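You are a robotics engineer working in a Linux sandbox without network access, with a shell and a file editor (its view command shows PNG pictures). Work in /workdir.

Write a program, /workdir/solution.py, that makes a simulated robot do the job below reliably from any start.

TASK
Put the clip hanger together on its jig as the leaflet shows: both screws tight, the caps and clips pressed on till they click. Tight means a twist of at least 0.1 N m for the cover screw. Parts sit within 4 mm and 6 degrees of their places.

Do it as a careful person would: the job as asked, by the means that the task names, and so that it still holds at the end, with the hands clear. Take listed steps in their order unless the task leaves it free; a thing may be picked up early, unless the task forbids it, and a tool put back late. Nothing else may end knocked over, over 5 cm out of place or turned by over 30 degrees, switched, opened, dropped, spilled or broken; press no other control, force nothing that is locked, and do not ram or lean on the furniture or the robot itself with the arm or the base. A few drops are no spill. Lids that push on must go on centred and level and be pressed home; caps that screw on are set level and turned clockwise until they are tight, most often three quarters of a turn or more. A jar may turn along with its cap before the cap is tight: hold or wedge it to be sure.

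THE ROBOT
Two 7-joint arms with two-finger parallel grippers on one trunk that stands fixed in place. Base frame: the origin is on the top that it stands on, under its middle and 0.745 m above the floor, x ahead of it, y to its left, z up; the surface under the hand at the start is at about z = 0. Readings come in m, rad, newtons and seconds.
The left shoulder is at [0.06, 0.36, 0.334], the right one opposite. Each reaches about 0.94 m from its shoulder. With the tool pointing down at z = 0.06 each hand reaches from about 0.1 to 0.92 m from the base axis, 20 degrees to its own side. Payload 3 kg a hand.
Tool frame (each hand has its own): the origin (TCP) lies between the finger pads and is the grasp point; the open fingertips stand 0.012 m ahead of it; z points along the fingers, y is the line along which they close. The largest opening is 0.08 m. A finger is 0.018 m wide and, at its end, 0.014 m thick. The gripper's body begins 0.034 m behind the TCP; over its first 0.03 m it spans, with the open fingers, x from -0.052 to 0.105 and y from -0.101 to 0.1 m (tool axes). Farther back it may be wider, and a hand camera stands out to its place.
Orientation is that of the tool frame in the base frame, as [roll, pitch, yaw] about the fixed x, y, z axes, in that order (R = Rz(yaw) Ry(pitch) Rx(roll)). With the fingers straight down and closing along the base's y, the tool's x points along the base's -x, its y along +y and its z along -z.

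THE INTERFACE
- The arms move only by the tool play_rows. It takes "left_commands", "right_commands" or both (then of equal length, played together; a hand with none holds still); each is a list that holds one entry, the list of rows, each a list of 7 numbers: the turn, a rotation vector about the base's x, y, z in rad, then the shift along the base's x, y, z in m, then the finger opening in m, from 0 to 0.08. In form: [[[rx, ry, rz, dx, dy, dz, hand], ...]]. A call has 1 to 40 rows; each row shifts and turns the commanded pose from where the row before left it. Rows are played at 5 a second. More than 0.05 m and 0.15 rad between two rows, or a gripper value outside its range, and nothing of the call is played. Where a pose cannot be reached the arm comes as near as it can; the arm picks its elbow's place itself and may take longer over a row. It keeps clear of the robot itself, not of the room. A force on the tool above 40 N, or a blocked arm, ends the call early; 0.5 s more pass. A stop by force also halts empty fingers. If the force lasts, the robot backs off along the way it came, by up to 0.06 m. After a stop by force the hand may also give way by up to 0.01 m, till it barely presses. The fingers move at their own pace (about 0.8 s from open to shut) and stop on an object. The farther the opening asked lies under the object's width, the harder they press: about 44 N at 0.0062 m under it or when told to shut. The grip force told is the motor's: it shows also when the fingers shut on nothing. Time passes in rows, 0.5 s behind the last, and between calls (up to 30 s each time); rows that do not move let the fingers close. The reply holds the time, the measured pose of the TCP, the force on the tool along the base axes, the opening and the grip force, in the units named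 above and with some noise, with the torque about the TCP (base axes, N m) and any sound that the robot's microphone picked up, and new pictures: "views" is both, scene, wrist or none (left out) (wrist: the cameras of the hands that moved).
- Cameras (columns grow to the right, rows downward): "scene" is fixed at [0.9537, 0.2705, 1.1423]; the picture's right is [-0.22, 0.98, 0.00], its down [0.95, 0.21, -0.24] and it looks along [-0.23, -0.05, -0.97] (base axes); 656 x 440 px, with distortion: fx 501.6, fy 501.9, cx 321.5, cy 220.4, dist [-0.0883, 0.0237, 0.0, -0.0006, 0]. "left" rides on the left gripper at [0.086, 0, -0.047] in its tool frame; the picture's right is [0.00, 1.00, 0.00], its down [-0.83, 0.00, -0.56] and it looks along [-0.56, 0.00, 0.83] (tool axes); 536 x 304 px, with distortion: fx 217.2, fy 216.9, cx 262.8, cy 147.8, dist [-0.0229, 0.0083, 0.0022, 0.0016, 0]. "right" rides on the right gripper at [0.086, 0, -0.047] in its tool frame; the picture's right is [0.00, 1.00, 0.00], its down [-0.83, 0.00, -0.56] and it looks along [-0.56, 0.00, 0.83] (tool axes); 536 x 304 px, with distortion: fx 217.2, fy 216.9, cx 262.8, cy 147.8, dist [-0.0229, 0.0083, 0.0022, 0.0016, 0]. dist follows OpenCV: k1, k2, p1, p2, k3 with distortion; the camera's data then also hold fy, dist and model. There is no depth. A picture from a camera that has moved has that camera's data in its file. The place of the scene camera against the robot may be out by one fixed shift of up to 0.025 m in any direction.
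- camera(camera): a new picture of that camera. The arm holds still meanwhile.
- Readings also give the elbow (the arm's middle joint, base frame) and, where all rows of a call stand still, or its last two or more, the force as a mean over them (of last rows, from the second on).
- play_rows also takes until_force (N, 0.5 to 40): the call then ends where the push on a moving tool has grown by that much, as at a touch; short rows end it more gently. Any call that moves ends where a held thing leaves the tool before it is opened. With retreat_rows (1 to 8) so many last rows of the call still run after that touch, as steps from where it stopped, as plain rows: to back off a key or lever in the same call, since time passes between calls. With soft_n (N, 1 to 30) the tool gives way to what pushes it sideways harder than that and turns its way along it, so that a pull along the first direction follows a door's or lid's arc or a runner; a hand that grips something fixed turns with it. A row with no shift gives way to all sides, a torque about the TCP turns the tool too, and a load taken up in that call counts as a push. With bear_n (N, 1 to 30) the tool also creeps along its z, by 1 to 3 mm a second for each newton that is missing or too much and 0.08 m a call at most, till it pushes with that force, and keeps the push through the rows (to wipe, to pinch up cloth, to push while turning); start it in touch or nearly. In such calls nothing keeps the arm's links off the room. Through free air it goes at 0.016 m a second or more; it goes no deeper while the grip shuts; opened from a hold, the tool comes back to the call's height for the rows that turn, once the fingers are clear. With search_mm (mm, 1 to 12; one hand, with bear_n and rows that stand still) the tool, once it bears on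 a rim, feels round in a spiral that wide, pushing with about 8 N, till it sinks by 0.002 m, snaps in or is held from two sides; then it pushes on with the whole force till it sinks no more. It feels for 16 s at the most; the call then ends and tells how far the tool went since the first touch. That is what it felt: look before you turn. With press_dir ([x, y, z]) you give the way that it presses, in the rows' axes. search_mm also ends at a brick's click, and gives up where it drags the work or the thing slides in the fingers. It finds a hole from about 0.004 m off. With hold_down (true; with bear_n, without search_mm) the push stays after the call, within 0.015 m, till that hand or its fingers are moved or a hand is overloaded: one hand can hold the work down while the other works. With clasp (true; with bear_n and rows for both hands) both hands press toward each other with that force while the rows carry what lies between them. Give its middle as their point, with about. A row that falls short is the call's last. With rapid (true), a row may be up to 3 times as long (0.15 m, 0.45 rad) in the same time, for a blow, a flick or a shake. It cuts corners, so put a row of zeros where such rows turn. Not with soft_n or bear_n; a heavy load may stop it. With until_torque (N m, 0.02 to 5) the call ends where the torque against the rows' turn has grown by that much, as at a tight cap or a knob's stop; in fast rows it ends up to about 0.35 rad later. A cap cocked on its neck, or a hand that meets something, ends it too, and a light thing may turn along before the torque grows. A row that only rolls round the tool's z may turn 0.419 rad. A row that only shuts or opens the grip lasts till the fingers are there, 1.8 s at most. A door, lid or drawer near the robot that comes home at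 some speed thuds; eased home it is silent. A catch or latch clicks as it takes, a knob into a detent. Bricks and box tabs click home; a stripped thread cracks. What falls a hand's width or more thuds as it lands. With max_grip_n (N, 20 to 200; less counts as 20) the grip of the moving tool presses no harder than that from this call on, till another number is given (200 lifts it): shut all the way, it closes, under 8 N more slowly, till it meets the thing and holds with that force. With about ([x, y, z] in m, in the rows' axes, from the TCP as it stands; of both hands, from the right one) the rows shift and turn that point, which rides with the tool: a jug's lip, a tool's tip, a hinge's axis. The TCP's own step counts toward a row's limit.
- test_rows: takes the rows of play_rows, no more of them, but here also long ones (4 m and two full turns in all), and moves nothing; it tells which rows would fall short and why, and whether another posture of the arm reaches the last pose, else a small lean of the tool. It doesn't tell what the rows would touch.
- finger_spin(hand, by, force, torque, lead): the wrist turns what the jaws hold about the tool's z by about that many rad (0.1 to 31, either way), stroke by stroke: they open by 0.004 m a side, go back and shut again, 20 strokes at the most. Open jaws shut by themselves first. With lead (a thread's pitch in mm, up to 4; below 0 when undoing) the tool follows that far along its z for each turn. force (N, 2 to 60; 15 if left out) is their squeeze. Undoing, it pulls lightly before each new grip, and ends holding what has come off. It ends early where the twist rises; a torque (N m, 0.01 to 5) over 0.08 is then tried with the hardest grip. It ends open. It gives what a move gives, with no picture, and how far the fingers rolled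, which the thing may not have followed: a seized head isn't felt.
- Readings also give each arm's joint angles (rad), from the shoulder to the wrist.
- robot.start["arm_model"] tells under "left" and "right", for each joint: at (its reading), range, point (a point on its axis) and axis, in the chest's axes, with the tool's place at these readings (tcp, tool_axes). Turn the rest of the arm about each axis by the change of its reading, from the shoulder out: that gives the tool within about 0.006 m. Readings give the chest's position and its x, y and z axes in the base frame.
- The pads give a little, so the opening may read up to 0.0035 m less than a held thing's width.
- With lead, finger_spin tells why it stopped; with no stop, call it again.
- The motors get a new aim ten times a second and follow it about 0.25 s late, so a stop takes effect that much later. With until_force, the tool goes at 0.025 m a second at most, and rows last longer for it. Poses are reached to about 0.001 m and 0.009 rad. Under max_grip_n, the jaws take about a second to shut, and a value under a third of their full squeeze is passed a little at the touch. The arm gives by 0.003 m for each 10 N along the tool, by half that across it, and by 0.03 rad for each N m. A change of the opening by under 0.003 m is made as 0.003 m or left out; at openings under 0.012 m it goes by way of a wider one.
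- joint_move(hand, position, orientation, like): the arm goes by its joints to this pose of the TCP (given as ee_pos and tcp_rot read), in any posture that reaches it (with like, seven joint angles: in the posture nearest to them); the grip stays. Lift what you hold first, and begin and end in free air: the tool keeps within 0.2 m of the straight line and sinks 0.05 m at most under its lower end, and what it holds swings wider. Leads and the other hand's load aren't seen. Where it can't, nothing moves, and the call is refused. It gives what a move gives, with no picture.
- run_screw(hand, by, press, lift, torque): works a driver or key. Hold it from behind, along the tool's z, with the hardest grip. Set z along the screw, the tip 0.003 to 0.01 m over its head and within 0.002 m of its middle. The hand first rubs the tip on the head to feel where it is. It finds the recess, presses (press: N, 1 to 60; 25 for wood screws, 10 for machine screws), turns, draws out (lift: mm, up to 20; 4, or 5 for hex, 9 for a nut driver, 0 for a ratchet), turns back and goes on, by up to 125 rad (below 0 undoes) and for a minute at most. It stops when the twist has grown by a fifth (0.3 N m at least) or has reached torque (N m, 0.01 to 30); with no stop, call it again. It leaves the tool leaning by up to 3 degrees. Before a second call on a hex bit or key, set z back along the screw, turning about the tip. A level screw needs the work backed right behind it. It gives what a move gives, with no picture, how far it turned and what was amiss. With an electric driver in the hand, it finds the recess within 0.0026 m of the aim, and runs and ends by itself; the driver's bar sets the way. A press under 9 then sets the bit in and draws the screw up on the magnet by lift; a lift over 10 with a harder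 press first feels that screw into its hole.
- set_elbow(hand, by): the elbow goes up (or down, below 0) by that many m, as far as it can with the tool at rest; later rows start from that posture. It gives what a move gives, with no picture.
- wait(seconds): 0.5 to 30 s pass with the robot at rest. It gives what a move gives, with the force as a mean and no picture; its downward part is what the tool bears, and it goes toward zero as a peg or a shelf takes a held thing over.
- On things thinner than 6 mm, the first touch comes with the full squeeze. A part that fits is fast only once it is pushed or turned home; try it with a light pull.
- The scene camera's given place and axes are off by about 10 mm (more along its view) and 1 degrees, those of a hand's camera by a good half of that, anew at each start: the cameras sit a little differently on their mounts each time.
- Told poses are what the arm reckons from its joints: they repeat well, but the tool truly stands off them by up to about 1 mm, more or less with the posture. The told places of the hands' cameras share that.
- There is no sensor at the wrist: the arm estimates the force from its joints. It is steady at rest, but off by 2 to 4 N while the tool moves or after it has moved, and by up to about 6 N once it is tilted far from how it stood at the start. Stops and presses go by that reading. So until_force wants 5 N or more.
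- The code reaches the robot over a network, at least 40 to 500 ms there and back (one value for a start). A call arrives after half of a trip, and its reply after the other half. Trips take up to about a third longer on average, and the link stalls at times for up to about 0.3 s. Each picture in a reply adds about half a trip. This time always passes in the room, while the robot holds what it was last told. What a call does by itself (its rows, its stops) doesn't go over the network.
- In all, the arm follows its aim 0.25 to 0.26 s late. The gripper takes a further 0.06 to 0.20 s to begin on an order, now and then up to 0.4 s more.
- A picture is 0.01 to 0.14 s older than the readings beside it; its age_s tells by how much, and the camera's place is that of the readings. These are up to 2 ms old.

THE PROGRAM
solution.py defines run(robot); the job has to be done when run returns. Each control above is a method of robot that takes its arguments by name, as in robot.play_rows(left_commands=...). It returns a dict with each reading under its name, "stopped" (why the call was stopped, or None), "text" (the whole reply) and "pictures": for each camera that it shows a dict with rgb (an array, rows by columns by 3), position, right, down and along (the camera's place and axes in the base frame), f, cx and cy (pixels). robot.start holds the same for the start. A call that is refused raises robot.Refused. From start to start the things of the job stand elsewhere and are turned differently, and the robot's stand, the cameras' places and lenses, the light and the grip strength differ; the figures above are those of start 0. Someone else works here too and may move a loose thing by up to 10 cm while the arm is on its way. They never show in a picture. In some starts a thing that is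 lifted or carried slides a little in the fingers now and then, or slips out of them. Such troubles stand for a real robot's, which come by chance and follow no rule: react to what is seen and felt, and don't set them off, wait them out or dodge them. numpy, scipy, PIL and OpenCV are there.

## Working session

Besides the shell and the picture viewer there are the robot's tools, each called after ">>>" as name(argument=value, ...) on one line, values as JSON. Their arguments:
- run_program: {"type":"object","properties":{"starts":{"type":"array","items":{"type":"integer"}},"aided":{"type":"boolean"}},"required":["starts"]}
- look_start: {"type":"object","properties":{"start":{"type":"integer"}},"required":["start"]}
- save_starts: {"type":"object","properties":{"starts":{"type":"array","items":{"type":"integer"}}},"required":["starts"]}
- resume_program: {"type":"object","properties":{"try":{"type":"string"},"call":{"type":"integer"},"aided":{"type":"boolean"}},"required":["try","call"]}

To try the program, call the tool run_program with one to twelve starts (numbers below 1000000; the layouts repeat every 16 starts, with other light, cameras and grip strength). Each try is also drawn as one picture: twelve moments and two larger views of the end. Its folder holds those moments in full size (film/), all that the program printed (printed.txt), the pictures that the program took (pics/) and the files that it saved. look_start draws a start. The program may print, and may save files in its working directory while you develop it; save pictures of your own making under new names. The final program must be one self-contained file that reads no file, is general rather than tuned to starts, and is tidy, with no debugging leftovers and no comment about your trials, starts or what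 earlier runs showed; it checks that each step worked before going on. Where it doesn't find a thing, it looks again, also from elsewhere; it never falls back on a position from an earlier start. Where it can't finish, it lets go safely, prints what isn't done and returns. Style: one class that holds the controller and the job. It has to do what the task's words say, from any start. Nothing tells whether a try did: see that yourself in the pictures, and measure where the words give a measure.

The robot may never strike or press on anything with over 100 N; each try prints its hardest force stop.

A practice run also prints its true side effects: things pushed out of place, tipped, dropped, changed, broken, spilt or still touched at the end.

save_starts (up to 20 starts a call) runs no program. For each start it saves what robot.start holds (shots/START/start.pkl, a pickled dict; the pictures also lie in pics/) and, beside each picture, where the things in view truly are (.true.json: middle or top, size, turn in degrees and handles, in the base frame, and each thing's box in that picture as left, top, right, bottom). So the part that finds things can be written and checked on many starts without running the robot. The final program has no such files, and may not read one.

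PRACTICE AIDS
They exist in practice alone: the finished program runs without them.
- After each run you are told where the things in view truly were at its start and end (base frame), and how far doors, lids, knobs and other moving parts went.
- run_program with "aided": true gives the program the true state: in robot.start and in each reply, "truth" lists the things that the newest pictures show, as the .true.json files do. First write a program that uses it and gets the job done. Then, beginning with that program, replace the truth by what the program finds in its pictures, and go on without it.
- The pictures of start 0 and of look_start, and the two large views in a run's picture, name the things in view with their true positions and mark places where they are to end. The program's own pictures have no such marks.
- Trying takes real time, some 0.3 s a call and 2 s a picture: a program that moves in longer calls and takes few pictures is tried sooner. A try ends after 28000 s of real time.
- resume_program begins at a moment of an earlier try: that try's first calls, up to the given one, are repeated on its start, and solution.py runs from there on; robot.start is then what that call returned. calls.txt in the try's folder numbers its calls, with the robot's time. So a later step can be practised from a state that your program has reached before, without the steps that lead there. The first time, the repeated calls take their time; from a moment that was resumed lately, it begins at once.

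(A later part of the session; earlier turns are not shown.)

```bash
cd /workdir && cat src/a_geometry.py src/b_models.py src/c_camera.py
```

```text
"""Puts the clip hanger together on its jig.

Lengths are in mm, angles in degrees and poses are 4 x 4 matrices in the base frame. The jig's frame has its
origin on the table under the middle of the yoke's nest, x along the yoke and y toward the hook.
"""
from contextlib import suppress
from itertools import chain, islice, product
from types import SimpleNamespace

import cv2
import numpy as np
from scipy import ndimage
from scipy.optimize import least_squares
from scipy.spatial import cKDTree
from scipy.spatial.transform import Rotation

inv = np.linalg.inv
norm = np.linalg.norm


# ---------------------------------------------------------------- geometry

def shift(x=0.0, y=0.0, z=0.0):
    matrix = np.eye(4)
    matrix[:3, 3] = x, y, z
    return matrix


def spin(x=0.0, y=0.0, z=0.0):
    """The turn by a rotation vector."""
    matrix = np.eye(4)
    matrix[:3, :3] = cv2.Rodrigues(np.radians([x, y, z], dtype=float))[0]
    return matrix


def frame(x=0.0, y=0.0, z=0.0, yaw=0.0):
    return shift(x, y, z) @ spin(z=yaw)


def turn_of(pose):
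    return Rotation.from_matrix(pose[:3, :3]).as_rotvec(degrees=True)


def yaw_of(pose):
    return np.degrees(np.arctan2(pose[1, 0] - pose[0, 1], pose[0, 0] + pose[1, 1]))


def tilt_of(pose):
    return np.degrees(np.arccos(np.clip(pose[2, 2], -1, 1)))


def level(pose):
    return frame(*pose[:3, 3], yaw_of(pose))


def wrap(angle):
    return (angle + 180) % 360 - 180


def apply(pose, points):
    return np.asarray(points, float) @ pose[:3, :3].T + pose[:3, 3]


def unit(vectors):
    return vectors / np.maximum(norm(vectors, axis=-1, keepdims=True), 1e-9)


def nudge(pose, step):
    """The pose shifted by step[:3] and turned about its origin by step[3:], both along the base's axes."""
    moved = spin(*step[3:6]) @ pose
    moved[:3, 3] = pose[:3, 3] + step[:3]
    return moved


def gap(start, end):
    """The step by which nudge takes start to end."""
    return np.r_[end[:3, 3] - start[:3, 3], turn_of(end @ inv(start))]


def drift(points, pose, other):
    """How far sideways the points of a thing lie apart in two of its poses, at the most."""
    return norm((apply(pose, points) - apply(other, points))[:, :2], axis=1).max()


def best_of(trials):
    """Of tuples that begin with a score, the one with the highest."""
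    return max(trials, key=lambda trial: trial[0])


def box(x, y, length, width):
    return [(x + sx * length / 2, y + sy * width / 2) for sx, sy in ((-1, -1), (1, -1), (1, 1), (-1, 1))]


def arc(x, y, radius, angles):
    return [(x + radius * np.cos(a), y + radius * np.sin(a)) for a in np.radians(angles)]


def disc(x, y, diameter):
    return arc(x, y, diameter / 2, np.arange(0, 360, 20))


def mirrored(outline):
    return [(-x, y) for x, y in outline[::-1]]


def strip(a, b, width):
    """The outline of a straight piece from a to b."""
    a, b = np.array(a, float), np.array(b, float)
    side = unit(b - a)[::-1] * [width / 2, -width / 2]
    return [a + side, b + side, b - side, a - side]


def rim(outline, z, step=4.0, trim=3.0):
    """Edge samples (point, outward normal, tangent) along a counter-clockwise outline, clear of its corners."""
    corners = np.array(outline, float)
    samples = []
    for a, b in zip(corners, np.roll(corners, -1, axis=0)):
        length, along = norm(b - a), unit(b - a)
        count = max(1, round((length - 2 * trim) / step))
        for s in length / 2 + (np.arange(count) - (count - 1) / 2) * (length - 2 * trim) / count:
            samples.append([*(a + s * along), z, along[1], -along[0], 0, *along, 0])
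    return np.array(samples)


def bore(x, y, diameter, z, count=14):
    """Edge samples round a hole; their normals point into it."""
    return np.array([[x + c * diameter / 2, y + s * diameter / 2, z, -c, -s, 0, -s, c, 0]
                     for c, s in arc(0, 0, 1, np.arange(count) * 360 / count)])


def carried(pose, edges):
    """Edge samples as they lie in the frame in which their thing has this pose."""
    return np.c_[apply(pose, edges[:, :3]), edges[:, 3:6] @ pose[:3, :3].T, edges[:, 6:] @ pose[:3, :3].T]


# ---------------------------------------------------------------- the robot and the work

HANDS = ("left", "right")
OTHER = {"left": "right", "right": "left"}
DOWN = np.diag([-1.0, 1.0, -1.0, 1.0])
LENS = np.array([-86.0, 0.0, 47.0])
SIGHT = np.array([0.5624, 0.0, -0.8269])
TIP = 12.0
WIDE = 80.0
STIFFNESS = 2.4
JOINT_MARGINS = [0.15, 0.15, 0.15, 0.03, 0.15, 0.15, 0.03]
SWING = np.linspace((0, -0.08, 0, 2.8, 0, 0.35, -0.8), (0, 0.27, 0.1, 2.63, -2.7, -0.22, 1.5), 9)
PARKS = {"left": frame(430, 620, 320), "right": frame(430, -480, 320)}
CORNER = np.array([-200.0, -900.0])
BODY = np.array([(x, y, z) for x in (-30, -10, 10, 30) for y in range(-102, 103, 12) for z in (34, 95)]
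                + [(x, y, z) for x in (43, 55) for y in (-15, 0, 15) for z in (43, 83)]
                + [(x, y, z) for x in (-112, -101, -90, -78) for y in (-17, -6, 6, 17) for z in (50, 85)]
                + [(x, 0, 70) for x in (-66, -54, -42)]
                + [(x, y, z) for x, y in disc(0, 0, 110) for z in (100, 160)], float)
BALL = np.array([(x, y, z) for z in (0, -0.5, -0.8, -0.97) for x, y in disc(0, 0, 2 * np.sqrt(1 - z * z))])


def model(solids, edges=None, holds=(), colours=(), face=(), levels=(0, 0), turn=360, rods=()):
    """A thing's shape in its own frame.

    solids: convex prisms (outline, bottom, top); edges: what the cameras measure; holds: how it can be held;
    face: the outlines that have its colours from above, between the two levels; turn: its symmetry;
    rods: its round brass pieces (one end, the other end, radius).
    """
    skin = [(*point, z) for outline, low, high in solids for z in (low, high)
            for a, b in zip(outline, np.roll(outline, -1, axis=0))
            for point in np.linspace(a, b, int(norm(b - a) / 10) + 1, endpoint=False)]
    low, high = np.min(skin, axis=0), np.max(skin, axis=0)
    prisms = [np.array([(x, y, z) for x, y in outline for z in (low, high)], float) for outline, low, high in solids]
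    return SimpleNamespace(prisms=prisms, edges=edges, holds=sorted(holds, key=lambda hold: hold.cost), colours=colours,
                           face=face, levels=levels, turn=turn, rods=rods, skin=np.array(skin),
                           middle=(low + high) / 2, size=norm(high - low))


def leaning(lean, aside=0.0):
    """The pose of a leaning hand over the spot that its fingertips come down to."""
    return shift(z=4 * np.sin(np.radians(abs(lean)))) @ spin(y=lean) @ shift(aside - 5 * np.sign(lean), 0, TIP)


def grip(x, y, z, yaws, width, slack, cost=0.0, leans=(0, -10, 10, -20, 20, -30, 30), asides=(0,), play=2,
         base=np.eye(4), skews=((0, 0),)):
    """The holds at one place of the frame base, with the fingertips down at z or up to slack higher.

    A hold has the hand's pose in the thing's frame, the opening that it comes with, the width that it finds, give or
    take play, and the thing's pose in the hand then. Skews are turns and shifts of the open fingers that the thing
    follows as they close. Upright holds that cost under 1 suit assembly.
    """
    holds = []
    for yaw, lean, aside, rise, spare, (turn, off) in product(yaws, leans, asides, {0, slack / 2, slack}, (14, 7), skews):
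        spot = base @ frame(x, y, z, yaw)
        skewed = spot @ spin(z=turn) @ shift(y=off)
        hand = shift(z=rise) @ leaning(lean, aside)
        holds.append(SimpleNamespace(
            spot=skewed, pose=skewed @ hand, grasp=inv(spot @ hand), width=width, play=play,
            opening=min(width + spare + 0.65 * abs(turn) + 2 * abs(off), WIDE), suits=cost < 1 and not lean,
            cost=cost + abs(lean) / 10 + rise / 5 + 8 / spare + abs(turn) / 15 + abs(off) / 10))
    return holds


def righting(wrong, right, z, yaws, width):
    """The holds for a thing that rests the wrong way and has to be tipped over toward -x of its place.

    It counts as resting the right way in a hand that leans to the other side, so it tips as it is laid down.
    """
    holds = []
    for turn, before, after in ((0, 40, -25), (180, -25, 40)):
        for hold in grip(0, 0, z, np.add(yaws, turn), width, 2, 1, (before,), play=3, base=inv(wrong)):
            hold.grasp = inv(shift(z=2) @ leaning(after)) @ right
            holds.append(hold)
    return holds


def tipped(angle, height):
    """The pose of a screw, a cap or a clip that is tipped toward +x and has its middle at this height."""
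    return shift(z=height) @ spin(y=angle) @ shift(z=-7.5)


def is_toppled(kind, pose):
    return kind in ("cap", "clip") and tilt_of(pose) > 60


def screw_model():
    """A lying screw is moved in any grip; to stand it up, the leaning fingers take its head by their tips."""
    holds = grip(-2.3, 0, -0.9, [0], 11, 0, leans=(0,), base=shift(z=13) @ spin(y=-29))
    for x, yaws, width, cost in ((3, [0, 180], 11, 1), (1, [30, -30, 150, -150], 14, 2), (0, [90, -90], 17, 2),
                                 (0, [60, -60, 120, -120], 17, 2.5)):
        holds += grip(x, 0, 0.5, yaws, width, 2, cost, play=8, base=inv(LYING))
    holds += grip(1.5, 0, 0.5, range(0, 360, 10), 15, 0, 6, (0,), (-7, 7), 8, inv(LYING))
    holds += righting(UPENDED, LYING, 6, ROUND, 5.6)
    return model([(disc(0, 0, 4.4), 0, 2), (disc(0, 0, 5.6), 2, 11), (disc(0, 0, 11), 11, 15)], None, holds, turn=1)


def arm_model(side):
    def sided(outline):
        return outline if side > 0 else mirrored(outline)

    root = sided([(9, -18), (55, -20), (60, 16), (9, 18)])
    limb = sided([(55, -20), (165, -75), (182, -72), (184, -54), (60, 16)])
    outline = sided([(9, -18), (55, -20), (165, -75), (182, -72), (184, -54), (60, 16), (9, 18)])
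    outward = 90 + 90 * side
    return model([(root, 0, 14), (limb, 0, 14), (disc(side * STUD[0], STUD[1], 6), 14, 33)],
                 np.vstack([rim(outline, 14, trim=5), bore(side * 24, 0, 11.5, 14, 20), bore(side * 46, 0, 5.7, 14)]),
                 grip(side * 35, -1, 4, [outward], 36, 3) + grip(side * 35, -1, 4, [outward + 180], 36, 3, 2)
                 + [each for x, y, width, cost in ((85, -17, 33, 1), (115, -32, 31, 1), (150, -51, 29, 2))
                    for each in grip(side * x, y, 3, [-side * 28, 180 - side * 28], width, 6.5, cost)]
                 + grip(side * STUD[0], STUD[1], 16, ROUND, 6, 2, 5), ["wood", "brass"], [root, limb], (1, 13))


def hook_model():
    block = box(0, 0, 16.1, 32.4)
    path = [(0, 19), (0, 44), (4, 51.9)] + arc(0, 77.8, 23.8, np.linspace(-50, 205, 14))
    wire = [strip(a, b, 3.6) for a, b in zip(path, path[1:])]
    return model([(block, 0, 14)] + [(piece, 5.8, 9.4) for piece in wire],
                 np.vstack([rim(block, 14, 2.5, 2.5), bore(0, 0, 6.3, 14)]),
                 grip(0, 16, 3, [-90], 16, 4) + grip(0, 5, 3, [-90, 90], 16, 7, 1) + grip(0, 32, 2, [-90, 90], 3.6, 3, 4)
                 + grip(0, 0, 10, [0, 180], 32.4, 0, 5),
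                 ["brass", "wire"], [block] + wire, (6, 7), rods=[((*a, 7.6), (*b, 7.6), 1.8) for a, b in zip(path, path[1:])])


def bar_model():
    """A grip suits the bar's assembly if it leaves a ridge in sight of the hand's camera."""
    holds = grip(0, -28, 2, [0, 180], 14, 3)
    for x, yaw, cost in ((-25, 0, 0.5), (25, 180, 0.5), (-50, 0, 0.9), (50, 180, 0.9)):
        holds += grip(x, -28, 2, [yaw], 14, 3, cost) + grip(x, -28, 2, [yaw + 180], 14, 3, cost + 0.5)
    holds += [each for x in (-85, 85, -118, 118) for each in grip(x, -28, 2, [0, 180], 14, 3, abs(x) / 20)]
    half = [(137, -35), (177, -7), (177, 10), (160, 10), (130, -21)]
    pieces = [box(0, -28, 270, 14), half, mirrored(half)]
    return model([(piece, 0, 12) for piece in pieces] + [(box(x, -28, 4, 13), 12, 15) for x in RIDGES],
                 np.vstack([rim(half + mirrored(half), 12, 6, 5)]),
                 holds, ["brown"], pieces, (1, 11),
                 rods=[((x, -34, 13.2), (x, -22, 13.2), 2.1) for x in RIDGES])


def cap_model():
    """A toppled cap is righted, or else carried as it lies to where there is room for that."""
    holds = grip(0, 0, 5, ROUND, 16, 3) + grip(0, 0, 5, range(0, 360, 10), 16, 0, 5, (0,), (-6, 6))
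    for rest, yaws in ((tipped(90, 8), [0]), (UPENDED, ROUND)):
        holds += righting(rest, np.eye(4), 5, yaws, 16)
        for yaw in ROUND:
            aslant = yaw % 90 > 0
            holds += grip(0, 0, 4, [yaw], 16 + 3 * aslant, 3, MAKESHIFT + aslant, (0, -15, 15), (0, -5, 5), 4, inv(rest))
    return model([(disc(0, 0, 16), 0, 13), (disc(0, 0, 12.8), 13, 15.5)],
                 bore(0, 0, 12.8, 15, 24) * [1, 1, 1, -1, -1, 1, 1, 1, 1], holds, ["brass"], [disc(0, 0, 16)], (3, 11), 1)


def clip_model():
    top = box(0, -10, 24, 61.5)
    holds = grip(0, -10, 5, [0, 180], 61.5, 3) + grip(0, -10, 4, [90, -90], 24, 4, 1)
    holds += grip(0, -10, 4, [90, -90], 24, 0, 4, skews=list(product((-50, -40, -25, 25, 40, 50), (0, -7, 7))))
    for rest in CLIP_SIDES:
        holds += righting(rest, shift(y=10), 8, [0], 61.5)
        for yaws, width in (([90, -90], 14), ([0, 180], 61.5)):
            holds += grip(0, 0, 10, yaws, width, 7, MAKESHIFT, (0, -15, 15), base=inv(rest))
    return model([(top, 0, 14)], rim(top, 14, 3, 2.5), holds, (), [top], (0, 14))


LYING_AXIS = 4.3
LYING = tipped(74, LYING_AXIS)
PROPPED = tipped(29, 7.6)
UPENDED = tipped(180, 7.5)
CLIP_SIDES = [tipped(90, 12) @ spin(z=yaw) @ shift(y=10) for yaw in (0, 180)]
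CLIP_PROFILE = box(-10, 12.65, 61.5, 2.7), box(-26, 1.85, 29.6, 2.7), box(-9.8, 6, 2.7, 11), box(7.7, 6.6, 2.7, 10)
ROUND = range(0, 360, 30)
MAKESHIFT = 9
STUD = 166.0, -59.8
RIDGES = -100, -70, 70, 100
PLATE_TOP = 12.0
PLATE = box(0, 0, 390, 200)
BLOCKS = ([(box(x, y, 24, 6), PLATE_TOP, 16.4) for x in (-35, 35) for y in (-22, 22)]
          + [(box(x, 0, 6, 24), PLATE_TOP, 16.4) for x in (-60, 60)]
          + [(box(x, -55, 40, 40), PLATE_TOP, 16.2) for x in (-160, 160)] + [(box(0, 78, 64, 8), PLATE_TOP, 21.8)])
GUIDES = [(side * x, y) for side in (-1, 1) for x, y in ((5.5, 38), (131, -21), (115, -57))]
BOLTS = [(side * 180, y) for side in (-1, 1) for y in (85, 20)]
FITTINGS = (BLOCKS + [(disc(x, y, 7), PLATE_TOP, 31) for x, y in GUIDES]
            + [(disc(x, y, 15), PLATE_TOP, 14) for x, y in BOLTS])
BOARD_BLOCKS = [(box(-35, 103.5, 60, 8), 8, 18), (box(-35, -83, 20, 84), 8, 17),
                (box(40, 47, 38, 10), 8, 18), (box(40, 117, 38, 10), 8, 18)]
FLAT = box(0, 0, 110, 34)
MODELS = {
    "jig": model([(PLATE, 0, PLATE_TOP)] + FITTINGS, np.vstack([rim(outline, z, trim=2.0) for outline, _, z in BLOCKS]),
                 (), ["wood"], [outline for outline, _, _ in BLOCKS], (14, 16)),
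    "blocks": model(FITTINGS),
    "plate": model([(PLATE, 0, PLATE_TOP)], None, (), ["green"], [PLATE], (8, PLATE_TOP), 180),
    "board": model([(box(0, 0, 140, 295), 0, 8)] + BOARD_BLOCKS,
                   np.vstack([rim(outline, z) for outline, _, z in BOARD_BLOCKS[:2]]), (), ["wood", "brass"],
                   [box(0, 0, 140, 295)], (2, 8), 180),
    "leaflet": model([(box(0, y, 430, 9), 0, min(272, 20 + 1.73 * y)) for y in range(-4, 165, 8)]
                     + [(box(0, 180, 430, 40), 0, 10)]),
    "screwdriver": model([(disc(0, 0, 95), 0, 40), (disc(0, 0, 60), 0, 108)], None, (), ["red"],
                         [disc(0, 0, 34)], (75, 95), 1),
    "base": model([(box(-65, 0, 180, 200), 0, 35), (disc(0, 0, 160), 0, 50), (disc(0, 0, 140), 0, 700)]),
    "yoke": model([(FLAT, 0, 4), (disc(0, 0, 5.5), 4, 15.5)] + [(disc(x, 0, 10), 4, 18) for x in (-24, 24)]
                  + [(disc(x, 0, 4.5), 4, 23) for x in (-46, 46)],
                  np.vstack([rim(FLAT, 4, trim=4)] + [bore(x, 0, 5.1, 18) for x in (-24, 24)]),
                  grip(0, 0, 0.5, [0, 180], 34, 1.2)
                  + [each for x in (-24, 24) for each in grip(x, 0, 6, [-30, 0, 30, 150, 180, 210], 10, 4, 1)],
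                  ["brass"], [FLAT], (1, 4), 180),
    "hook": hook_model(),
    "right arm": arm_model(1),
    "left arm": arm_model(-1),
    "cover": model([(FLAT, 0, 5)],
                   np.vstack([rim(FLAT, 5, trim=4)] + [bore(side * x, 0, diameter, 5) for side in (-1, 1)
                                                       for x, diameter in ((24, 6.6), (46, 5.8))]),
                   grip(0, 0, 0.5, [0, 180], 34, 1.5)
                   + [each for x in (-20, 20, -40, 40) for each in grip(x, 0, 0.5, [0, 180], 34, 2.5, 1 + abs(x) / 20)]
                   + [each for x, roll in product((0, -25, 25, -48, 48), (-18, -12, -6, 6, 12, 18))
                      for each in grip(x, 0, 2.2 - 0.3 * abs(roll), [0, 180], 34, 1.5, 5 + abs(x) / 40, (0, 20),
                                       base=spin(x=roll))],
                   ["brass"], [FLAT], (1, 4), 180),
    "screw": screw_model(),
    "bar": bar_model(),
    "cap": cap_model(),
    "clip": clip_model()}

PANELS = ([(-94, 35), (30, 15), (44, 64), (-80, 84)], box(126.5, 49, 115, 58),
          [(-197, 216), (-114, 202), (-105, 235), (-187, 248)], [(-196, 32), (-115, 18), (-106, 49), (-188, 64)],
          box(-100, 120, 200, 46), [(5, 120), (87, 106), (96, 139), (14, 152)], box(0, 204, 200, 41),
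          [(106, 120), (187, 106), (197, 139), (115, 152)], [(106, 207), (188, 193), (197, 226), (115, 239)])
PARTS = ["cover", "yoke", "right arm", "left arm", "bar", "hook", "cap", "cap", "clip", "clip", "screw", "screw"]
SURE = {"clip": 0.66, "screw": 0.5, "hook": 0.4, "cap": 0.5}
NEAR = {"bar": 220, "left arm": 160, "right arm": 160, "screw": 100, "cap": 110, "clip": 120}
ACROSS = {"clip": 0, "bar": 90}
LEVEL = 5, 5, 0.01, 0.01, 0.01, 5
FREE = 5, 5, 5, 8, 8, 5


# ---------------------------------------------------------------- pictures

def project(view, points):
    """Pixels of points in the base frame; points behind the camera land far outside the picture."""
    local = (points - view.pose[:3, 3]) @ view.pose[:3, :3]
    depth = np.maximum(local[..., 2], 1.0)
    flat = local[..., :2] / depth[..., None]
    inner = flat / np.maximum(norm(flat, axis=-1, keepdims=True) / 1.5, 1)
    x, y = inner[..., 0], inner[..., 1]
    k1, k2, p1, p2, k3 = view.lens
    r = x * x + y * y
    scale = r * (k1 + r * (k2 + r * k3))
    bend = x * scale + 2 * p1 * x * y + p2 * (r + 2 * x * x), y * scale + p1 * (r + 2 * y * y) + 2 * p2 * x * y
    pixels = (flat + np.stack(bend, -1)) * view.matrix.diagonal()[:2] + view.matrix[:2, 2]
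    return np.where(local[..., 2:] > 1.0, pixels, -1e4)


def shadow(view, prism):
    """The outline in the picture of that part of a convex body which lies in front of the camera."""
    depth = (prism - view.pose[:3, 3]) @ view.pose[:3, 2] - 5
    front, back = np.flatnonzero(depth > 0), np.flatnonzero(depth <= 0)
    cuts = [prism[a] + (prism[b] - prism[a]) * depth[a] / (depth[a] - depth[b]) for a in front for b in back]
    if not len(front):
        return np.full((1, 1, 2), -999, np.int32)
    return cv2.convexHull(project(view, np.vstack([prism[front]] + cuts)).round().astype(np.int32))


def ground(view, pixels, z):
    """Where the rays through pixels meet the level plane at height z."""
    flat = cv2.undistortPoints(np.asarray(pixels, float).reshape(-1, 1, 2), view.matrix, view.lens)[:, 0]
    rays = np.c_[flat, np.ones(len(flat))] @ view.pose[:3, :3].T
    return view.pose[:3, 3] + rays * ((z - view.pose[2, 3]) / np.minimum(rays[:, 2:], -1e-3))


def sample(image, pixels, smooth=cv2.INTER_LINEAR):
    """The image's values at an array of pixels of any shape; zero outside the image."""
    pixels = np.asarray(pixels, np.float32)
    values = cv2.remap(image, pixels.reshape(-1, pixels.shape[-2], 2), None, smooth)
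    return values.reshape(pixels.shape[:-1] + image.shape[2:])


def ramp(values, low, high):
    return np.clip((values - low) / (high - low), 0, 1)
```

```bash
cd /workdir && cat src/d_vision.py
```

```text
RED = np.float32([1, 0, 0])
YELLOW = np.float32([0.7, 0.7, -1.4])
TINTS = {"bar": np.float32([2, -2, 0])}


def colours(rgb, cast):
    """Maps from 0 to 1 of the work's colours in a picture with this colour cast."""
    rgb = cv2.GaussianBlur(rgb, (0, 0), 0.7) + 4
    warm = np.log(rgb[..., 0] / rgb[..., 1]) - cast[0]
    yellow = np.log(rgb[..., 1] / rgb[..., 2]) - cast[1]
    light = rgb.mean(2)
    warm = np.maximum(warm, 0.19 * ramp(rgb[..., 0], 240, 255) * ramp(yellow, 0.15, 0.3) - (rgb[..., 0] < 240))
    brass = ramp(yellow - 2 * warm + ramp(rgb[..., 1], 220, 245), 0.12, 0.26) * ramp(warm, -0.1, -0.04)
    brass *= ramp(yellow, 0.2, 0.35) * ramp(light, 25, 40)
    brown = ramp(1.2 * warm - yellow, -0.06, 0.03)
    wood = np.float32(ramp(warm, 0.04, 0.11) * ramp(yellow, 0.14, 0.26) * ramp(light, 25, 45) * (1 - brown))
    maps = {"green": ramp(-warm, 0.08, 0.16) * ramp(yellow, 0.03, 0.1) * ramp(light, 15, 25),
            "wood": wood * (1 - brass),
            "brass": brass,
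            "wire": cv2.morphologyEx(wood, cv2.MORPH_TOPHAT, np.ones((7, 7))),
            "brown": brown * ramp(warm, 0.1, 0.22) * ramp(-warm, -0.8, -0.65),
            "red": ramp(warm - yellow, 0.3, 0.45) * ramp(light, 15, 25),
            "print": ramp(-warm, 0.0, 0.06) * ramp(yellow, 0.04, 0.1),
            "grey": ramp(-np.hypot(warm, yellow), -0.16, -0.08)}
    return {name: np.float32(image) for name, image in maps.items()}


def cast_of(rgb):
    """The colour cast of a picture, from its greyest pixels."""
    rgb = cv2.blur(rgb, (3, 3)).reshape(-1, 3) + 4
    chroma = -np.diff(np.log(rgb[(rgb.mean(1) > 55) & (rgb.mean(1) < 200)]))
    cast = np.zeros(2)
    for reach in (0.22, 0.12, 0.06):
        cast = np.median(chroma[norm(chroma - cast, axis=1) < reach], axis=0)
    return cast


def masked(view, things, margin):
    """The view without the pixels that show these things, or lie within about margin mm of them."""
    clear = view.clear.copy()
    for thing in things:
        distance = norm(apply(thing.pose, thing.model.middle) - view.pose[:3, 3])
        grown = min(int(2 * margin * view.matrix[0, 0] / distance), 60)
        for prism in thing.model.prisms:
            hull = shadow(view, apply(thing.pose, prism))
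            cv2.fillConvexPoly(clear, hull, 0)
            cv2.polylines(clear, [hull], True, 0, grown + 1)
    return SimpleNamespace(**{**vars(view), "clear": clear})


def plane(centre, reach, cell, z):
    """A square grid of points on the level plane at height z; x grows with the column and y with the row."""
    steps = np.arange(-reach, reach + cell, cell)
    return np.stack(np.broadcast_arrays(centre[0] + steps[None], centre[1] + steps[:, None], z), -1)


def match(flat, template, grid, yaws):
    """Slides and turns a template over a map on a grid; returns the best score and its pose."""
    middle = (len(template) - 1) / 2
    trials = []
    for yaw in yaws:
        turned = cv2.warpAffine(template, cv2.getRotationMatrix2D((middle, middle), -yaw, 1), template.shape)
        _, score, _, (column, row) = cv2.minMaxLoc(cv2.filter2D(flat, -1, turned, borderType=cv2.BORDER_CONSTANT))
        trials.append((score, frame(*grid[row, column, :2], 0, yaw)))
    return best_of(trials)


def stencil(outlines, cell, band=6.0, slack=2.0):
    """A template that is positive inside the outlines and negative in a band around them; a perfect fit gives 1."""
    fine = cell / 3
    half = 3 * int((max(norm(outline, axis=1).max() for outline in outlines) + slack + band) / cell + 2) + 1
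    inside = np.zeros((2 * half + 1,) * 2, np.uint8)
    for outline in outlines:
        cv2.fillPoly(inside, [np.round((np.array(outline) / fine + half) * 16).astype(np.int32)], 1, shift=4)
    away = ndimage.distance_transform_edt(1 - inside) * fine
    around = (away > slack) & (away <= slack + band)
    weights = np.float32(0.5 * inside / inside.sum() - 0.5 * around / around.sum())
    return 9 * cv2.resize(weights, None, fx=1 / 3, fy=1 / 3, interpolation=cv2.INTER_AREA)


def evidence(view, kind):
    return np.minimum(sum(view.maps[colour] for colour in MODELS[kind].colours), 1)


def mosaic(views, images, grid):
    """The images laid out on the grid; where they overlap, the one that looks straight down counts most."""
    total, weights = 0, 1e-9
    for view, image in zip(views, images):
        pixels = project(view, grid)
        steepness = (view.pose[2, 3] / norm(grid - view.pose[:3, 3], axis=2)) ** 8
        weight = np.float32(steepness * (sample(view.clear, pixels) > 0.99))
        total, weights = total + weight * sample(image, pixels), weights + weight
    return np.float32(total / weights)


def gradient(image):
    return np.dstack([cv2.Scharr(np.float32(image), -1, *axis) / 32 for axis in ((1, 0), (0, 1))])


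def slopes(rgb, clear):
    """The direction in which a picture gets darker, fading out where it is nearly even."""
    field = -gradient(cv2.GaussianBlur(np.log(rgb[..., 2] + rgb[..., 0] + 20), (0, 0), 0.9))
    return np.float32(field / np.hypot(norm(field, axis=2), 0.04)[..., None] * clear[..., None])


def spot_colour(views, kind, centre, reach, floor, cell, yaws=None):
    """The likeliest pose of a part that lies at the height floor, by its colour, after its score."""
    part = MODELS[kind]
    images = [2 * evidence(view, kind) - 1 for view in views]
    grid = plane(centre, reach + part.size / 2, cell, floor)
    flat = np.minimum(*(mosaic(views, images, grid + (0, 0, z)) for z in part.levels))
    template = stencil([np.array(outline) - part.middle[:2] for outline in part.face], cell)
    if yaws is None:
        yaws = np.linspace(0, part.turn, int(part.turn * part.size / cell / 200) + 1, endpoint=False)
    score, pose = match(flat, template, grid, yaws)
    return score, pose @ shift(*-part.middle[:2], floor)


def spot_clip(view, centre, reach, floor):
    """The likeliest pose of a clip, by how much darker it gets all round its grey top, after its score."""
    part, cell = MODELS["clip"], 1.25
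    grid = plane(centre, reach + part.size / 2, cell, floor + part.levels[1])
    pixels = project(view, grid)
    grey = cv2.dilate(sample(view.maps["grey"], pixels), np.ones((3, 3)))
    seen = cv2.erode(np.float32(sample(view.clear, pixels) > 0.99), np.ones((5, 5)))
    field = slopes(np.abs(sample(view.rgb, pixels)), seen * grey)
    outflow = gradient(field[..., 0])[..., 0] + gradient(field[..., 1])[..., 1]
    outline = np.array(part.face[0]) - part.middle[:2]
    inside = np.maximum(stencil([outline], cell), 0)
    template = inside / inside.max() * cell / cv2.arcLength(np.float32(outline), True)
    score, pose = match(outflow, template, grid, range(0, 180, 5))
    return score, pose @ shift(*-part.middle[:2], floor)


def spot_fallen_clip(view, centre, reach, floor):
    """The likeliest pose of a clip that lies on its side, by the bright lines of its profile, after its score."""
    cell = 1.25
    grid = plane(centre, reach + 35, cell, floor + 24)
    pixels = project(view, grid)
    light = cv2.GaussianBlur(np.log(sample(view.rgb, pixels).min(2) + 10), (0, 0), 0.6)
    lines = ramp(cv2.morphologyEx(light, cv2.MORPH_TOPHAT, np.ones((5, 5))), 0.03, 0.2)
    grey = cv2.dilate(sample(view.maps["grey"], pixels), np.ones((3, 3))) * (sample(view.clear, pixels) > 0.99)
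    trials = []
    for rest in CLIP_SIDES:
        outlines = [apply(rest, [(0, y, z) for y, z in outline])[:, :2] for outline in CLIP_PROFILE]
        score, pose = match(np.float32(2 * lines * grey), stencil(outlines, cell, 3, 1), grid, range(0, 360, 4))
        trials.append((score, pose @ shift(z=floor) @ rest))
    return best_of(trials)


def spot_screw(view, centre, reach, floor):
    """The likeliest place of a screw, as a small grey speck on a bright ground, after its score."""
    grid = plane(centre, reach + 20, 1.0, floor + 6)
    pixels = project(view, grid)
    seen = np.float32(sample(view.clear, pixels) > 0.99)
    rgb, grey = sample(view.rgb, pixels), cv2.dilate(sample(view.maps["grey"], pixels), np.ones((5, 5)))
    bright = max(np.percentile(view.rgb[..., 2], 75), 50)
    field = gradient(cv2.GaussianBlur(rgb[..., 2] / bright, (0, 0), 1.0))
    x, y = np.moveaxis(field, 2, 0) * cv2.erode(seen, np.ones((7, 7))) * grey
    a, b, c = (cv2.GaussianBlur(product, (0, 0), 4.0) for product in (x * x, x * y, y * y))
    strength = np.sqrt(np.maximum((a + c) / 2 - np.hypot((a - c) / 2, b), 0))
    lit = cv2.blur((rgb.max(2) > 0.45 * bright) * seen, (41, 41)) / np.maximum(cv2.blur(seen, (41, 41)), 0.1)
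    _, score, _, (column, row) = cv2.minMaxLoc(strength * ramp(lit, 0.45, 0.6))
    return 10 * score, shift(*grid[row, column, :2], floor) @ LYING


def silhouette(view, part, pose):
    """Edge samples, in the part's frame, along its outline as the camera sees it."""
    eye = apply(inv(pose), view.pose[:3, 3])
    hulls, samples = [], []
    for prism in part.prisms:
        pixels = np.float32(project(view, apply(pose, prism)))
        ring = cv2.convexHull(pixels, returnPoints=False).ravel()
        hulls.append(pixels[ring])
        for a, b in zip(ring, np.roll(ring, -1)):
            tangent = unit(prism[b] - prism[a])
            normal = unit(np.cross(tangent, prism[a] - eye))
            normal *= np.sign(normal @ (prism[a] - prism.mean(0)))
            count = min(round(norm(pixels[b] - pixels[a]) / 4 + 0.2), 40)
            samples += [[*(prism[a] + (k + 0.5) / count * (prism[b] - prism[a])), *normal, *tangent] for k in range(count)]
    samples = np.array(samples).reshape(-1, 9)
    beside = project(view, apply(pose, samples[:, :3] + 0.8 * samples[:, 3:6]))
    return samples[[all(cv2.pointPolygonTest(hull, tuple(pixel), False) < 0 for hull in hulls) for pixel in beside]]


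def flanks(view, part, pose):
    """Edge samples, in the part's frame, along both sides of its rods as the camera sees them."""
    eye = apply(inv(pose), view.pose[:3, 3])
    samples = []
    for a, b, radius in part.rods:
        along = unit(np.subtract(b, a))
        for point in np.linspace(a, b, max(int(norm(np.subtract(b, a)) / 4), 2) + 2)[1:-1]:
            normal = unit(np.cross(along, point - eye))
            samples += [[*(point + side * radius * normal), *(side * normal), *along] for side in (-1, 1)]
    return np.array(samples)


def layers_of(view, kind, pose):
    """What fit needs to find a part in a view."""
    part = MODELS[kind]
    layers = [(view, view.rgb @ TINTS.get(kind, RED), part.edges)]
    return layers + [(view, view.rgb @ YELLOW, flanks(view, part, pose))] if part.rods else layers


def traced(view, edges, pose):
    """The pixels of edge samples, with the directions along the edge and outward across it."""
    pixels, ahead, outside = (project(view, apply(pose, edges[:, :3] + step))
                              for step in (0, 0.2 * edges[:, 6:], 0.2 * edges[:, 3:6]))
    along = unit(ahead - pixels)
    across = along[:, ::-1] * [1, -1]
    return pixels, along, across * np.sign(((outside - pixels) * across).sum(1))[:, None]


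def search(views, edges, poses, reach, step):
    """Tries the poses at level shifts up to reach; returns the one whose edges show best."""
    offsets = plane((0, 0), reach, step, 0).reshape(-1, 3)
    fields = [slopes(view.rgb, view.clear) for view in views]
    trials = []
    for pose in poses:
        scores = np.zeros(len(offsets))
        for view, field in zip(views, fields):
            pixels = project(view, apply(pose, edges[:, :3]) + offsets[:, None])
            scores += (sample(field, pixels) * traced(view, edges, pose)[2]).sum((1, 2))
        trials.append((scores.max(), shift(*offsets[scores.argmax()]) @ pose))
    return best_of(trials)[1]


def find_edges(view, image, edges, pose, reach):
    """Seeks each edge sample, bright inside and dark outside, within reach pixels along its normal.

    Returns the pixels found, the normals in the picture, the contrast and whether the sample is in sight.
    """
    pixels, along, across = traced(view, edges, pose)
    steps = np.arange(-reach - 0.75, reach + 0.76, 0.25)
    line = pixels[:, None] + steps[:, None] * across[:, None]
    profile = sum(sample(image, line + side * along[:, None], cv2.INTER_CUBIC) for side in (-0.7, 0, 0.7)) / 3
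    fall = profile[:, :-4] - profile[:, 4:]
    peaks = np.where((fall[:, 1:-1] >= fall[:, :-2]) & (fall[:, 1:-1] >= fall[:, 2:]), fall[:, 1:-1], 0)
    index = (peaks * (1 - 0.4 * (steps[3:-3] / reach) ** 2)).argmax(1)
    rows = np.arange(len(edges))
    before, top, after = (fall[rows, index + k] for k in range(3))
    offset = steps[3:-3][index] + np.clip(0.125 * (before - after) / np.minimum(before - 2 * top + after, -1e-6),
                                          -0.25, 0.25)
    seen = sample(view.clear, line).min(1) > 0.99
    return pixels + offset[:, None] * across, across, peaks[rows, index] * seen, seen


def misfit(view, edges, pose, found):
    """How many pixels each edge that was found lies from where the pose puts it."""
    pixels, across, contrast, _ = found
    return ((project(view, apply(pose, edges[:, :3])) - pixels) * across).sum(1)[contrast > 4]


def fit(layers, pose, spread, reaches):
    """Refines a pose by edges; layers holds triples of a view, an image of it and the edge samples to seek there.

    spread tells how far each of the pose's six numbers may be off, along the thing's own axes.
    Returns the pose and the share of the edges in sight that agree with it.
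    """
    spread = np.array(spread, float)
    x = np.zeros(6)
    for reach in reaches:
        found = [find_edges(view, image, edges, pose @ nudge(np.eye(4), x), reach) for view, image, edges in layers]

        def residuals(x):
            trial = pose @ nudge(np.eye(4), x)
            return np.concatenate([misfit(view, edges, trial, each) for (view, _, edges), each in zip(layers, found)]
                                  + [x / spread])

        x = least_squares(residuals, x, loss="cauchy", f_scale=0.25 * max(reach, 2), x_scale=spread, max_nfev=10).x
    errors = np.abs(residuals(x)[:-6])
    return pose @ nudge(np.eye(4), x), ramp(-errors, -1.3, -0.3).sum() / max(sum(seen.sum() for *_, seen in found), 8)


def calibrate(views, guesses, rough):
    """Fits the camera's error on its mount and the jig's place to pictures of the jig's blocks."""
    edges = MODELS["jig"].edges
    spread = np.array([6, 6, 10, 1, 1, 1, 20, 20, 5.0])
    found = []
    for view, guess in zip(views, guesses):
        own, _ = fit([(view, view.rgb @ RED, edges)], guess, (30, 30, 10, 3, 3, 5), (5, 3, 2, 1.5))
        found.append(find_edges(view, view.rgb @ RED, edges, own, 1.5))

    def jig_at(x):
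        return rough @ frame(x[6], x[7], 0, x[8])

    def residuals(x):
        for view in views:
            view.pose = view.told @ nudge(np.eye(4), x[:6])
        return np.concatenate([misfit(view, edges, jig_at(x), each) for view, each in zip(views, found)]
                              + [0.5 * x / spread])

    x = np.zeros(9)
    for loss in ("linear", "soft_l1"):
        x = least_squares(residuals, x, loss=loss, f_scale=0.3, x_scale=spread).x
    return nudge(np.eye(4), x[:6]), jig_at(x), np.median(np.abs(residuals(x)))


def find_leaflet(views, jig):
    """Finds the leaflet on its stand, somewhere behind the jig, by the green panels on its paper."""
    spots = np.array([(u, v) for u in range(-203, 204, 14) for v in range(4, 270, 12)], float)
    inside = np.any([[cv2.pointPolygonTest(np.float32(panel), tuple(spot), False) > 0 for spot in spots]
                     for panel in PANELS], axis=0)
    weights = np.where(inside, 1 / inside.sum(), -1 / (~inside).sum())
    face = np.c_[spots[:, 0], spots[:, 1] * 0.5, 6 + spots[:, 1] * 0.866]
    maps = [cv2.GaussianBlur(view.maps["print"] * view.clear, (0, 0), 1.5) for view in views]
    best = jig @ shift(0, 270)
    for reach, step, turn in ((360, 12, 6), (18, 4, 1.5), (6, 2, 0.5)):
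        steps = np.arange(-reach, reach + 1, step)
        offsets = np.array([(x, y, 0) for x in steps for y in steps if abs(y) < 200], float)
        trials = []
        for yaw in turn * np.arange(-6, 7):
            points = apply(best, offsets[:, None] + apply(spin(z=yaw), face))
            scores = sum(sample(image, project(view, points)) @ weights for view, image in zip(views, maps))
            trials.append((scores.max(), best @ frame(*offsets[scores.argmax()], yaw)))
        score, best = best_of(trials)
    return score, best


def spot(views, kind, centre, reach, floor):
    """The likeliest pose of a part within reach of the centre, after its score."""
    if MODELS[kind].colours:
        cell = np.clip(reach / 200, 1.0, 3.0) if MODELS[kind].size < 200 else 2.0 + (reach > 200)
        return spot_colour(views, kind, centre, reach, floor, cell)
    trials = []
    for finder in (spot_clip, spot_fallen_clip) if kind == "clip" else (spot_screw,):
        trials += [finder(view, *((centre, reach) if reach < 330 else (view.pose[:2, 3], 330)), floor) for view in views]
        if best_of(trials)[0] > SURE[kind]:
            break
    return best_of(trials)


def refine(views, kind, pose, spread):
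    """A part's exact pose from a rough one, and the share of its edges that agree with it."""
    part = MODELS[kind]
    share = 0
    if part.colours:
        images = [100 * cv2.GaussianBlur(evidence(view, kind), (0, 0), 0.8) for view in views]
        for reaches in ((9, 6), (4, 2)):
            pose, share = fit([(view, image, silhouette(view, part, pose)) for view, image in zip(views, images)],
                              pose, spread, reaches)
    if part.edges is not None:
        pose, share = fit([layer for view in views for layer in layers_of(view, kind, pose)], pose, spread, (4, 2.5, 1.5))
    return pose, share


def detail(image):
    return cv2.GaussianBlur(image, (0, 0), 1.6) - cv2.GaussianBlur(image, (0, 0), 4.6)


def screw_likeness(flat, ray, pose):
    """How much each place of a map, half a mm to a cell, looks like a bright screw in its own dark shade."""
    half = 32

    def drawn(prisms):
        mask = np.zeros((2 * half + 1,) * 2, np.uint8)
        for points in (apply(pose, prism) for prism in prisms):
            outline = points[:, :2] - (points[:, 2:] - LYING_AXIS) * ray[:2] / ray[2]
            cv2.fillConvexPoly(mask, cv2.convexHull(np.int32(16 * (2 * outline + half))), 1, shift=4)
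        return mask

    body = drawn(MODELS["screw"].prisms)
    recess = drawn([[(x, y, 15) for x, y in disc(0, 0, 9)]] if ray @ pose[:3, 2] < 0 else [])
    window = np.float32(cv2.distanceTransform(1 - body, cv2.DIST_L2, 5) < 8)
    template = detail(np.float32(ramp(cv2.distanceTransform(body, cv2.DIST_L2, 5), 0.6, 4.2) * (1 - recess / 2))) * window
    energy = cv2.matchTemplate(flat * flat, window, cv2.TM_CCORR) + 0.05 * window.sum()
    return cv2.matchTemplate(flat, template / norm(template), cv2.TM_CCORR) / np.sqrt(energy)


def refine_screw(views, middle, floor, rest):
    """The pose of a screw that rests so near the middle, after how well it matches."""
    grid = plane(middle, 25, 0.5, floor + LYING_AXIS + 1.6)
    rays = [np.r_[middle[:2], floor + LYING_AXIS] - view.pose[:3, 3] for view in views]
    flats = []
    for view in views:
        pixels = project(view, grid)
        flat = detail(np.log(sample(view.rgb, pixels, cv2.INTER_CUBIC).mean(2).clip(0) + 20)) * sample(view.clear, pixels)
        flats.append(flat / np.hypot(flat, 0.08))
    yaw = 0
    for changes in [[0]] if rest is UPENDED else [range(0, 360, 12), range(-9, 10, 3)]:
        trials = []
        for change in changes:
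            pose = spin(z=yaw + change) @ rest
            likeness = np.mean([screw_likeness(flat, ray, pose) for flat, ray in zip(flats, rays)], axis=0)
            _, score, _, (column, row) = cv2.minMaxLoc(likeness)
            trials.append((score, grid[row + 32, column + 32, :2], yaw + change))
        score, place, yaw = best_of(trials)
    return score, frame(*place, floor, yaw) @ rest


def cap_likeness(view, field, pose, offsets):
    """How well a cap's outline and its dark bore show in the view, for each of these shifts of its pose."""
    def seen(image, points):
        return sample(image, project(view, apply(pose, points) + offsets))

    edges = silhouette(view, MODELS["cap"], pose)
    outline = (seen(field, edges[:, :3]) * traced(view, edges, pose)[2]).sum(2).mean(1)
    hole, lip = (seen(view.rgb[..., 0], [(x, y, 0) for x, y in disc(0, 0, diameter)]) + 10 for diameter in (2.5, 10.5))
    facing = ramp(unit(pose[:3, 3] - view.pose[:3, 3]) @ pose[:3, 2], 0.1, 0.4)
    return outline + facing * ramp(1 - hole.mean(1) / np.percentile(lip, 20, axis=1), 0, 1.5)


def refine_cap(views, middle, floor):
    """The pose of a cap that stands, lies on its side or on its bevel or is upended, after how well it matches."""
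    _, place = spot(views, "cap", middle, 15, floor)
    offsets = plane((0, 0), 3.75, 0.75, 0).reshape(-1, 1, 3)
    fields = [-gradient(cv2.GaussianBlur(view.rgb @ YELLOW, (0, 0), 1.0)) for view in views]
    fields = [np.float32(field / np.hypot(norm(field, axis=2), 4)[..., None]) for field in fields]
    trials = []
    for yaw, angle in [(0, 0), (0, 180), *product(range(0, 360, 10), (90, 120))]:
        pose = place @ spin(z=yaw)
        scores = np.mean([cap_likeness(view, field, pose @ tipped(angle, 8), offsets)
                          for view, field in zip(views, fields)], axis=0)
        trials.append((scores.max(), shift(*offsets[scores.argmax(), 0]) @ pose @ tipped(angle // 90 * 90, 8)))
    return best_of(trials)


def patch(view, pose, points):
    """The picture's brightness at points in a thing's frame, and whether nearly all of them are in sight."""
    pixels = project(view, apply(pose, points))
    return sample(view.rgb, pixels, cv2.INTER_CUBIC).mean(-1).clip(0) + 5, sample(view.clear, pixels).mean() > 0.9


def darkness(views, pose):
    """How dark a brass plate is where the cover has its outer holes and the yoke has pins, from 0 to 1."""
    trials = [(-np.inf, 0)]
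    for view in views:
        patches = [patch(view, pose, plane((x, 0), 7, 0.5, 4)) for x in (-46, 46)]
        if all(seen for _, seen in patches):
            trials.append((-norm(view.pose[:3, 3] - pose[:3, 3]),
                           1 - np.mean([np.percentile(light, 3) / np.median(light) for light, _ in patches])))
    return best_of(trials)[1]


def jaw_sign(view, pose):
    """Above zero if a clip has its jaw where its pose puts it, below zero if at the other end.

    The jaw's half is the shorter one, and from the side it shows a dark band over a bright line.
    """
    eye = apply(inv(pose), view.pose[:3, 3])
    rises = []
    for low in (-37, -5):
        light, seen = patch(view, pose, np.array([[(np.sign(eye[0]) * 12, low + y, z) for y in range(23)]
                                                  for z in np.arange(12, 0, -0.5)]))
        profile = np.log(np.median(light, axis=1))
        rises.append((profile - np.minimum.accumulate(profile)).max() if seen else np.nan)
    offsets = np.linspace(-3, 3, 61)
    light, seen = patch(view, pose, np.array([[(x, y - 10, 14) for x in range(-8, 9)] for y in offsets]))
    groove = offsets[ndimage.gaussian_filter1d(light.mean(1), 4).argmin()] * seen
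    aside = abs(eye[0]) > 12 + eye[2] / 5
    return aside * np.nan_to_num(rises[0] - rises[1]) - 0.5 * groove * (abs(groove) < 2.5)
```

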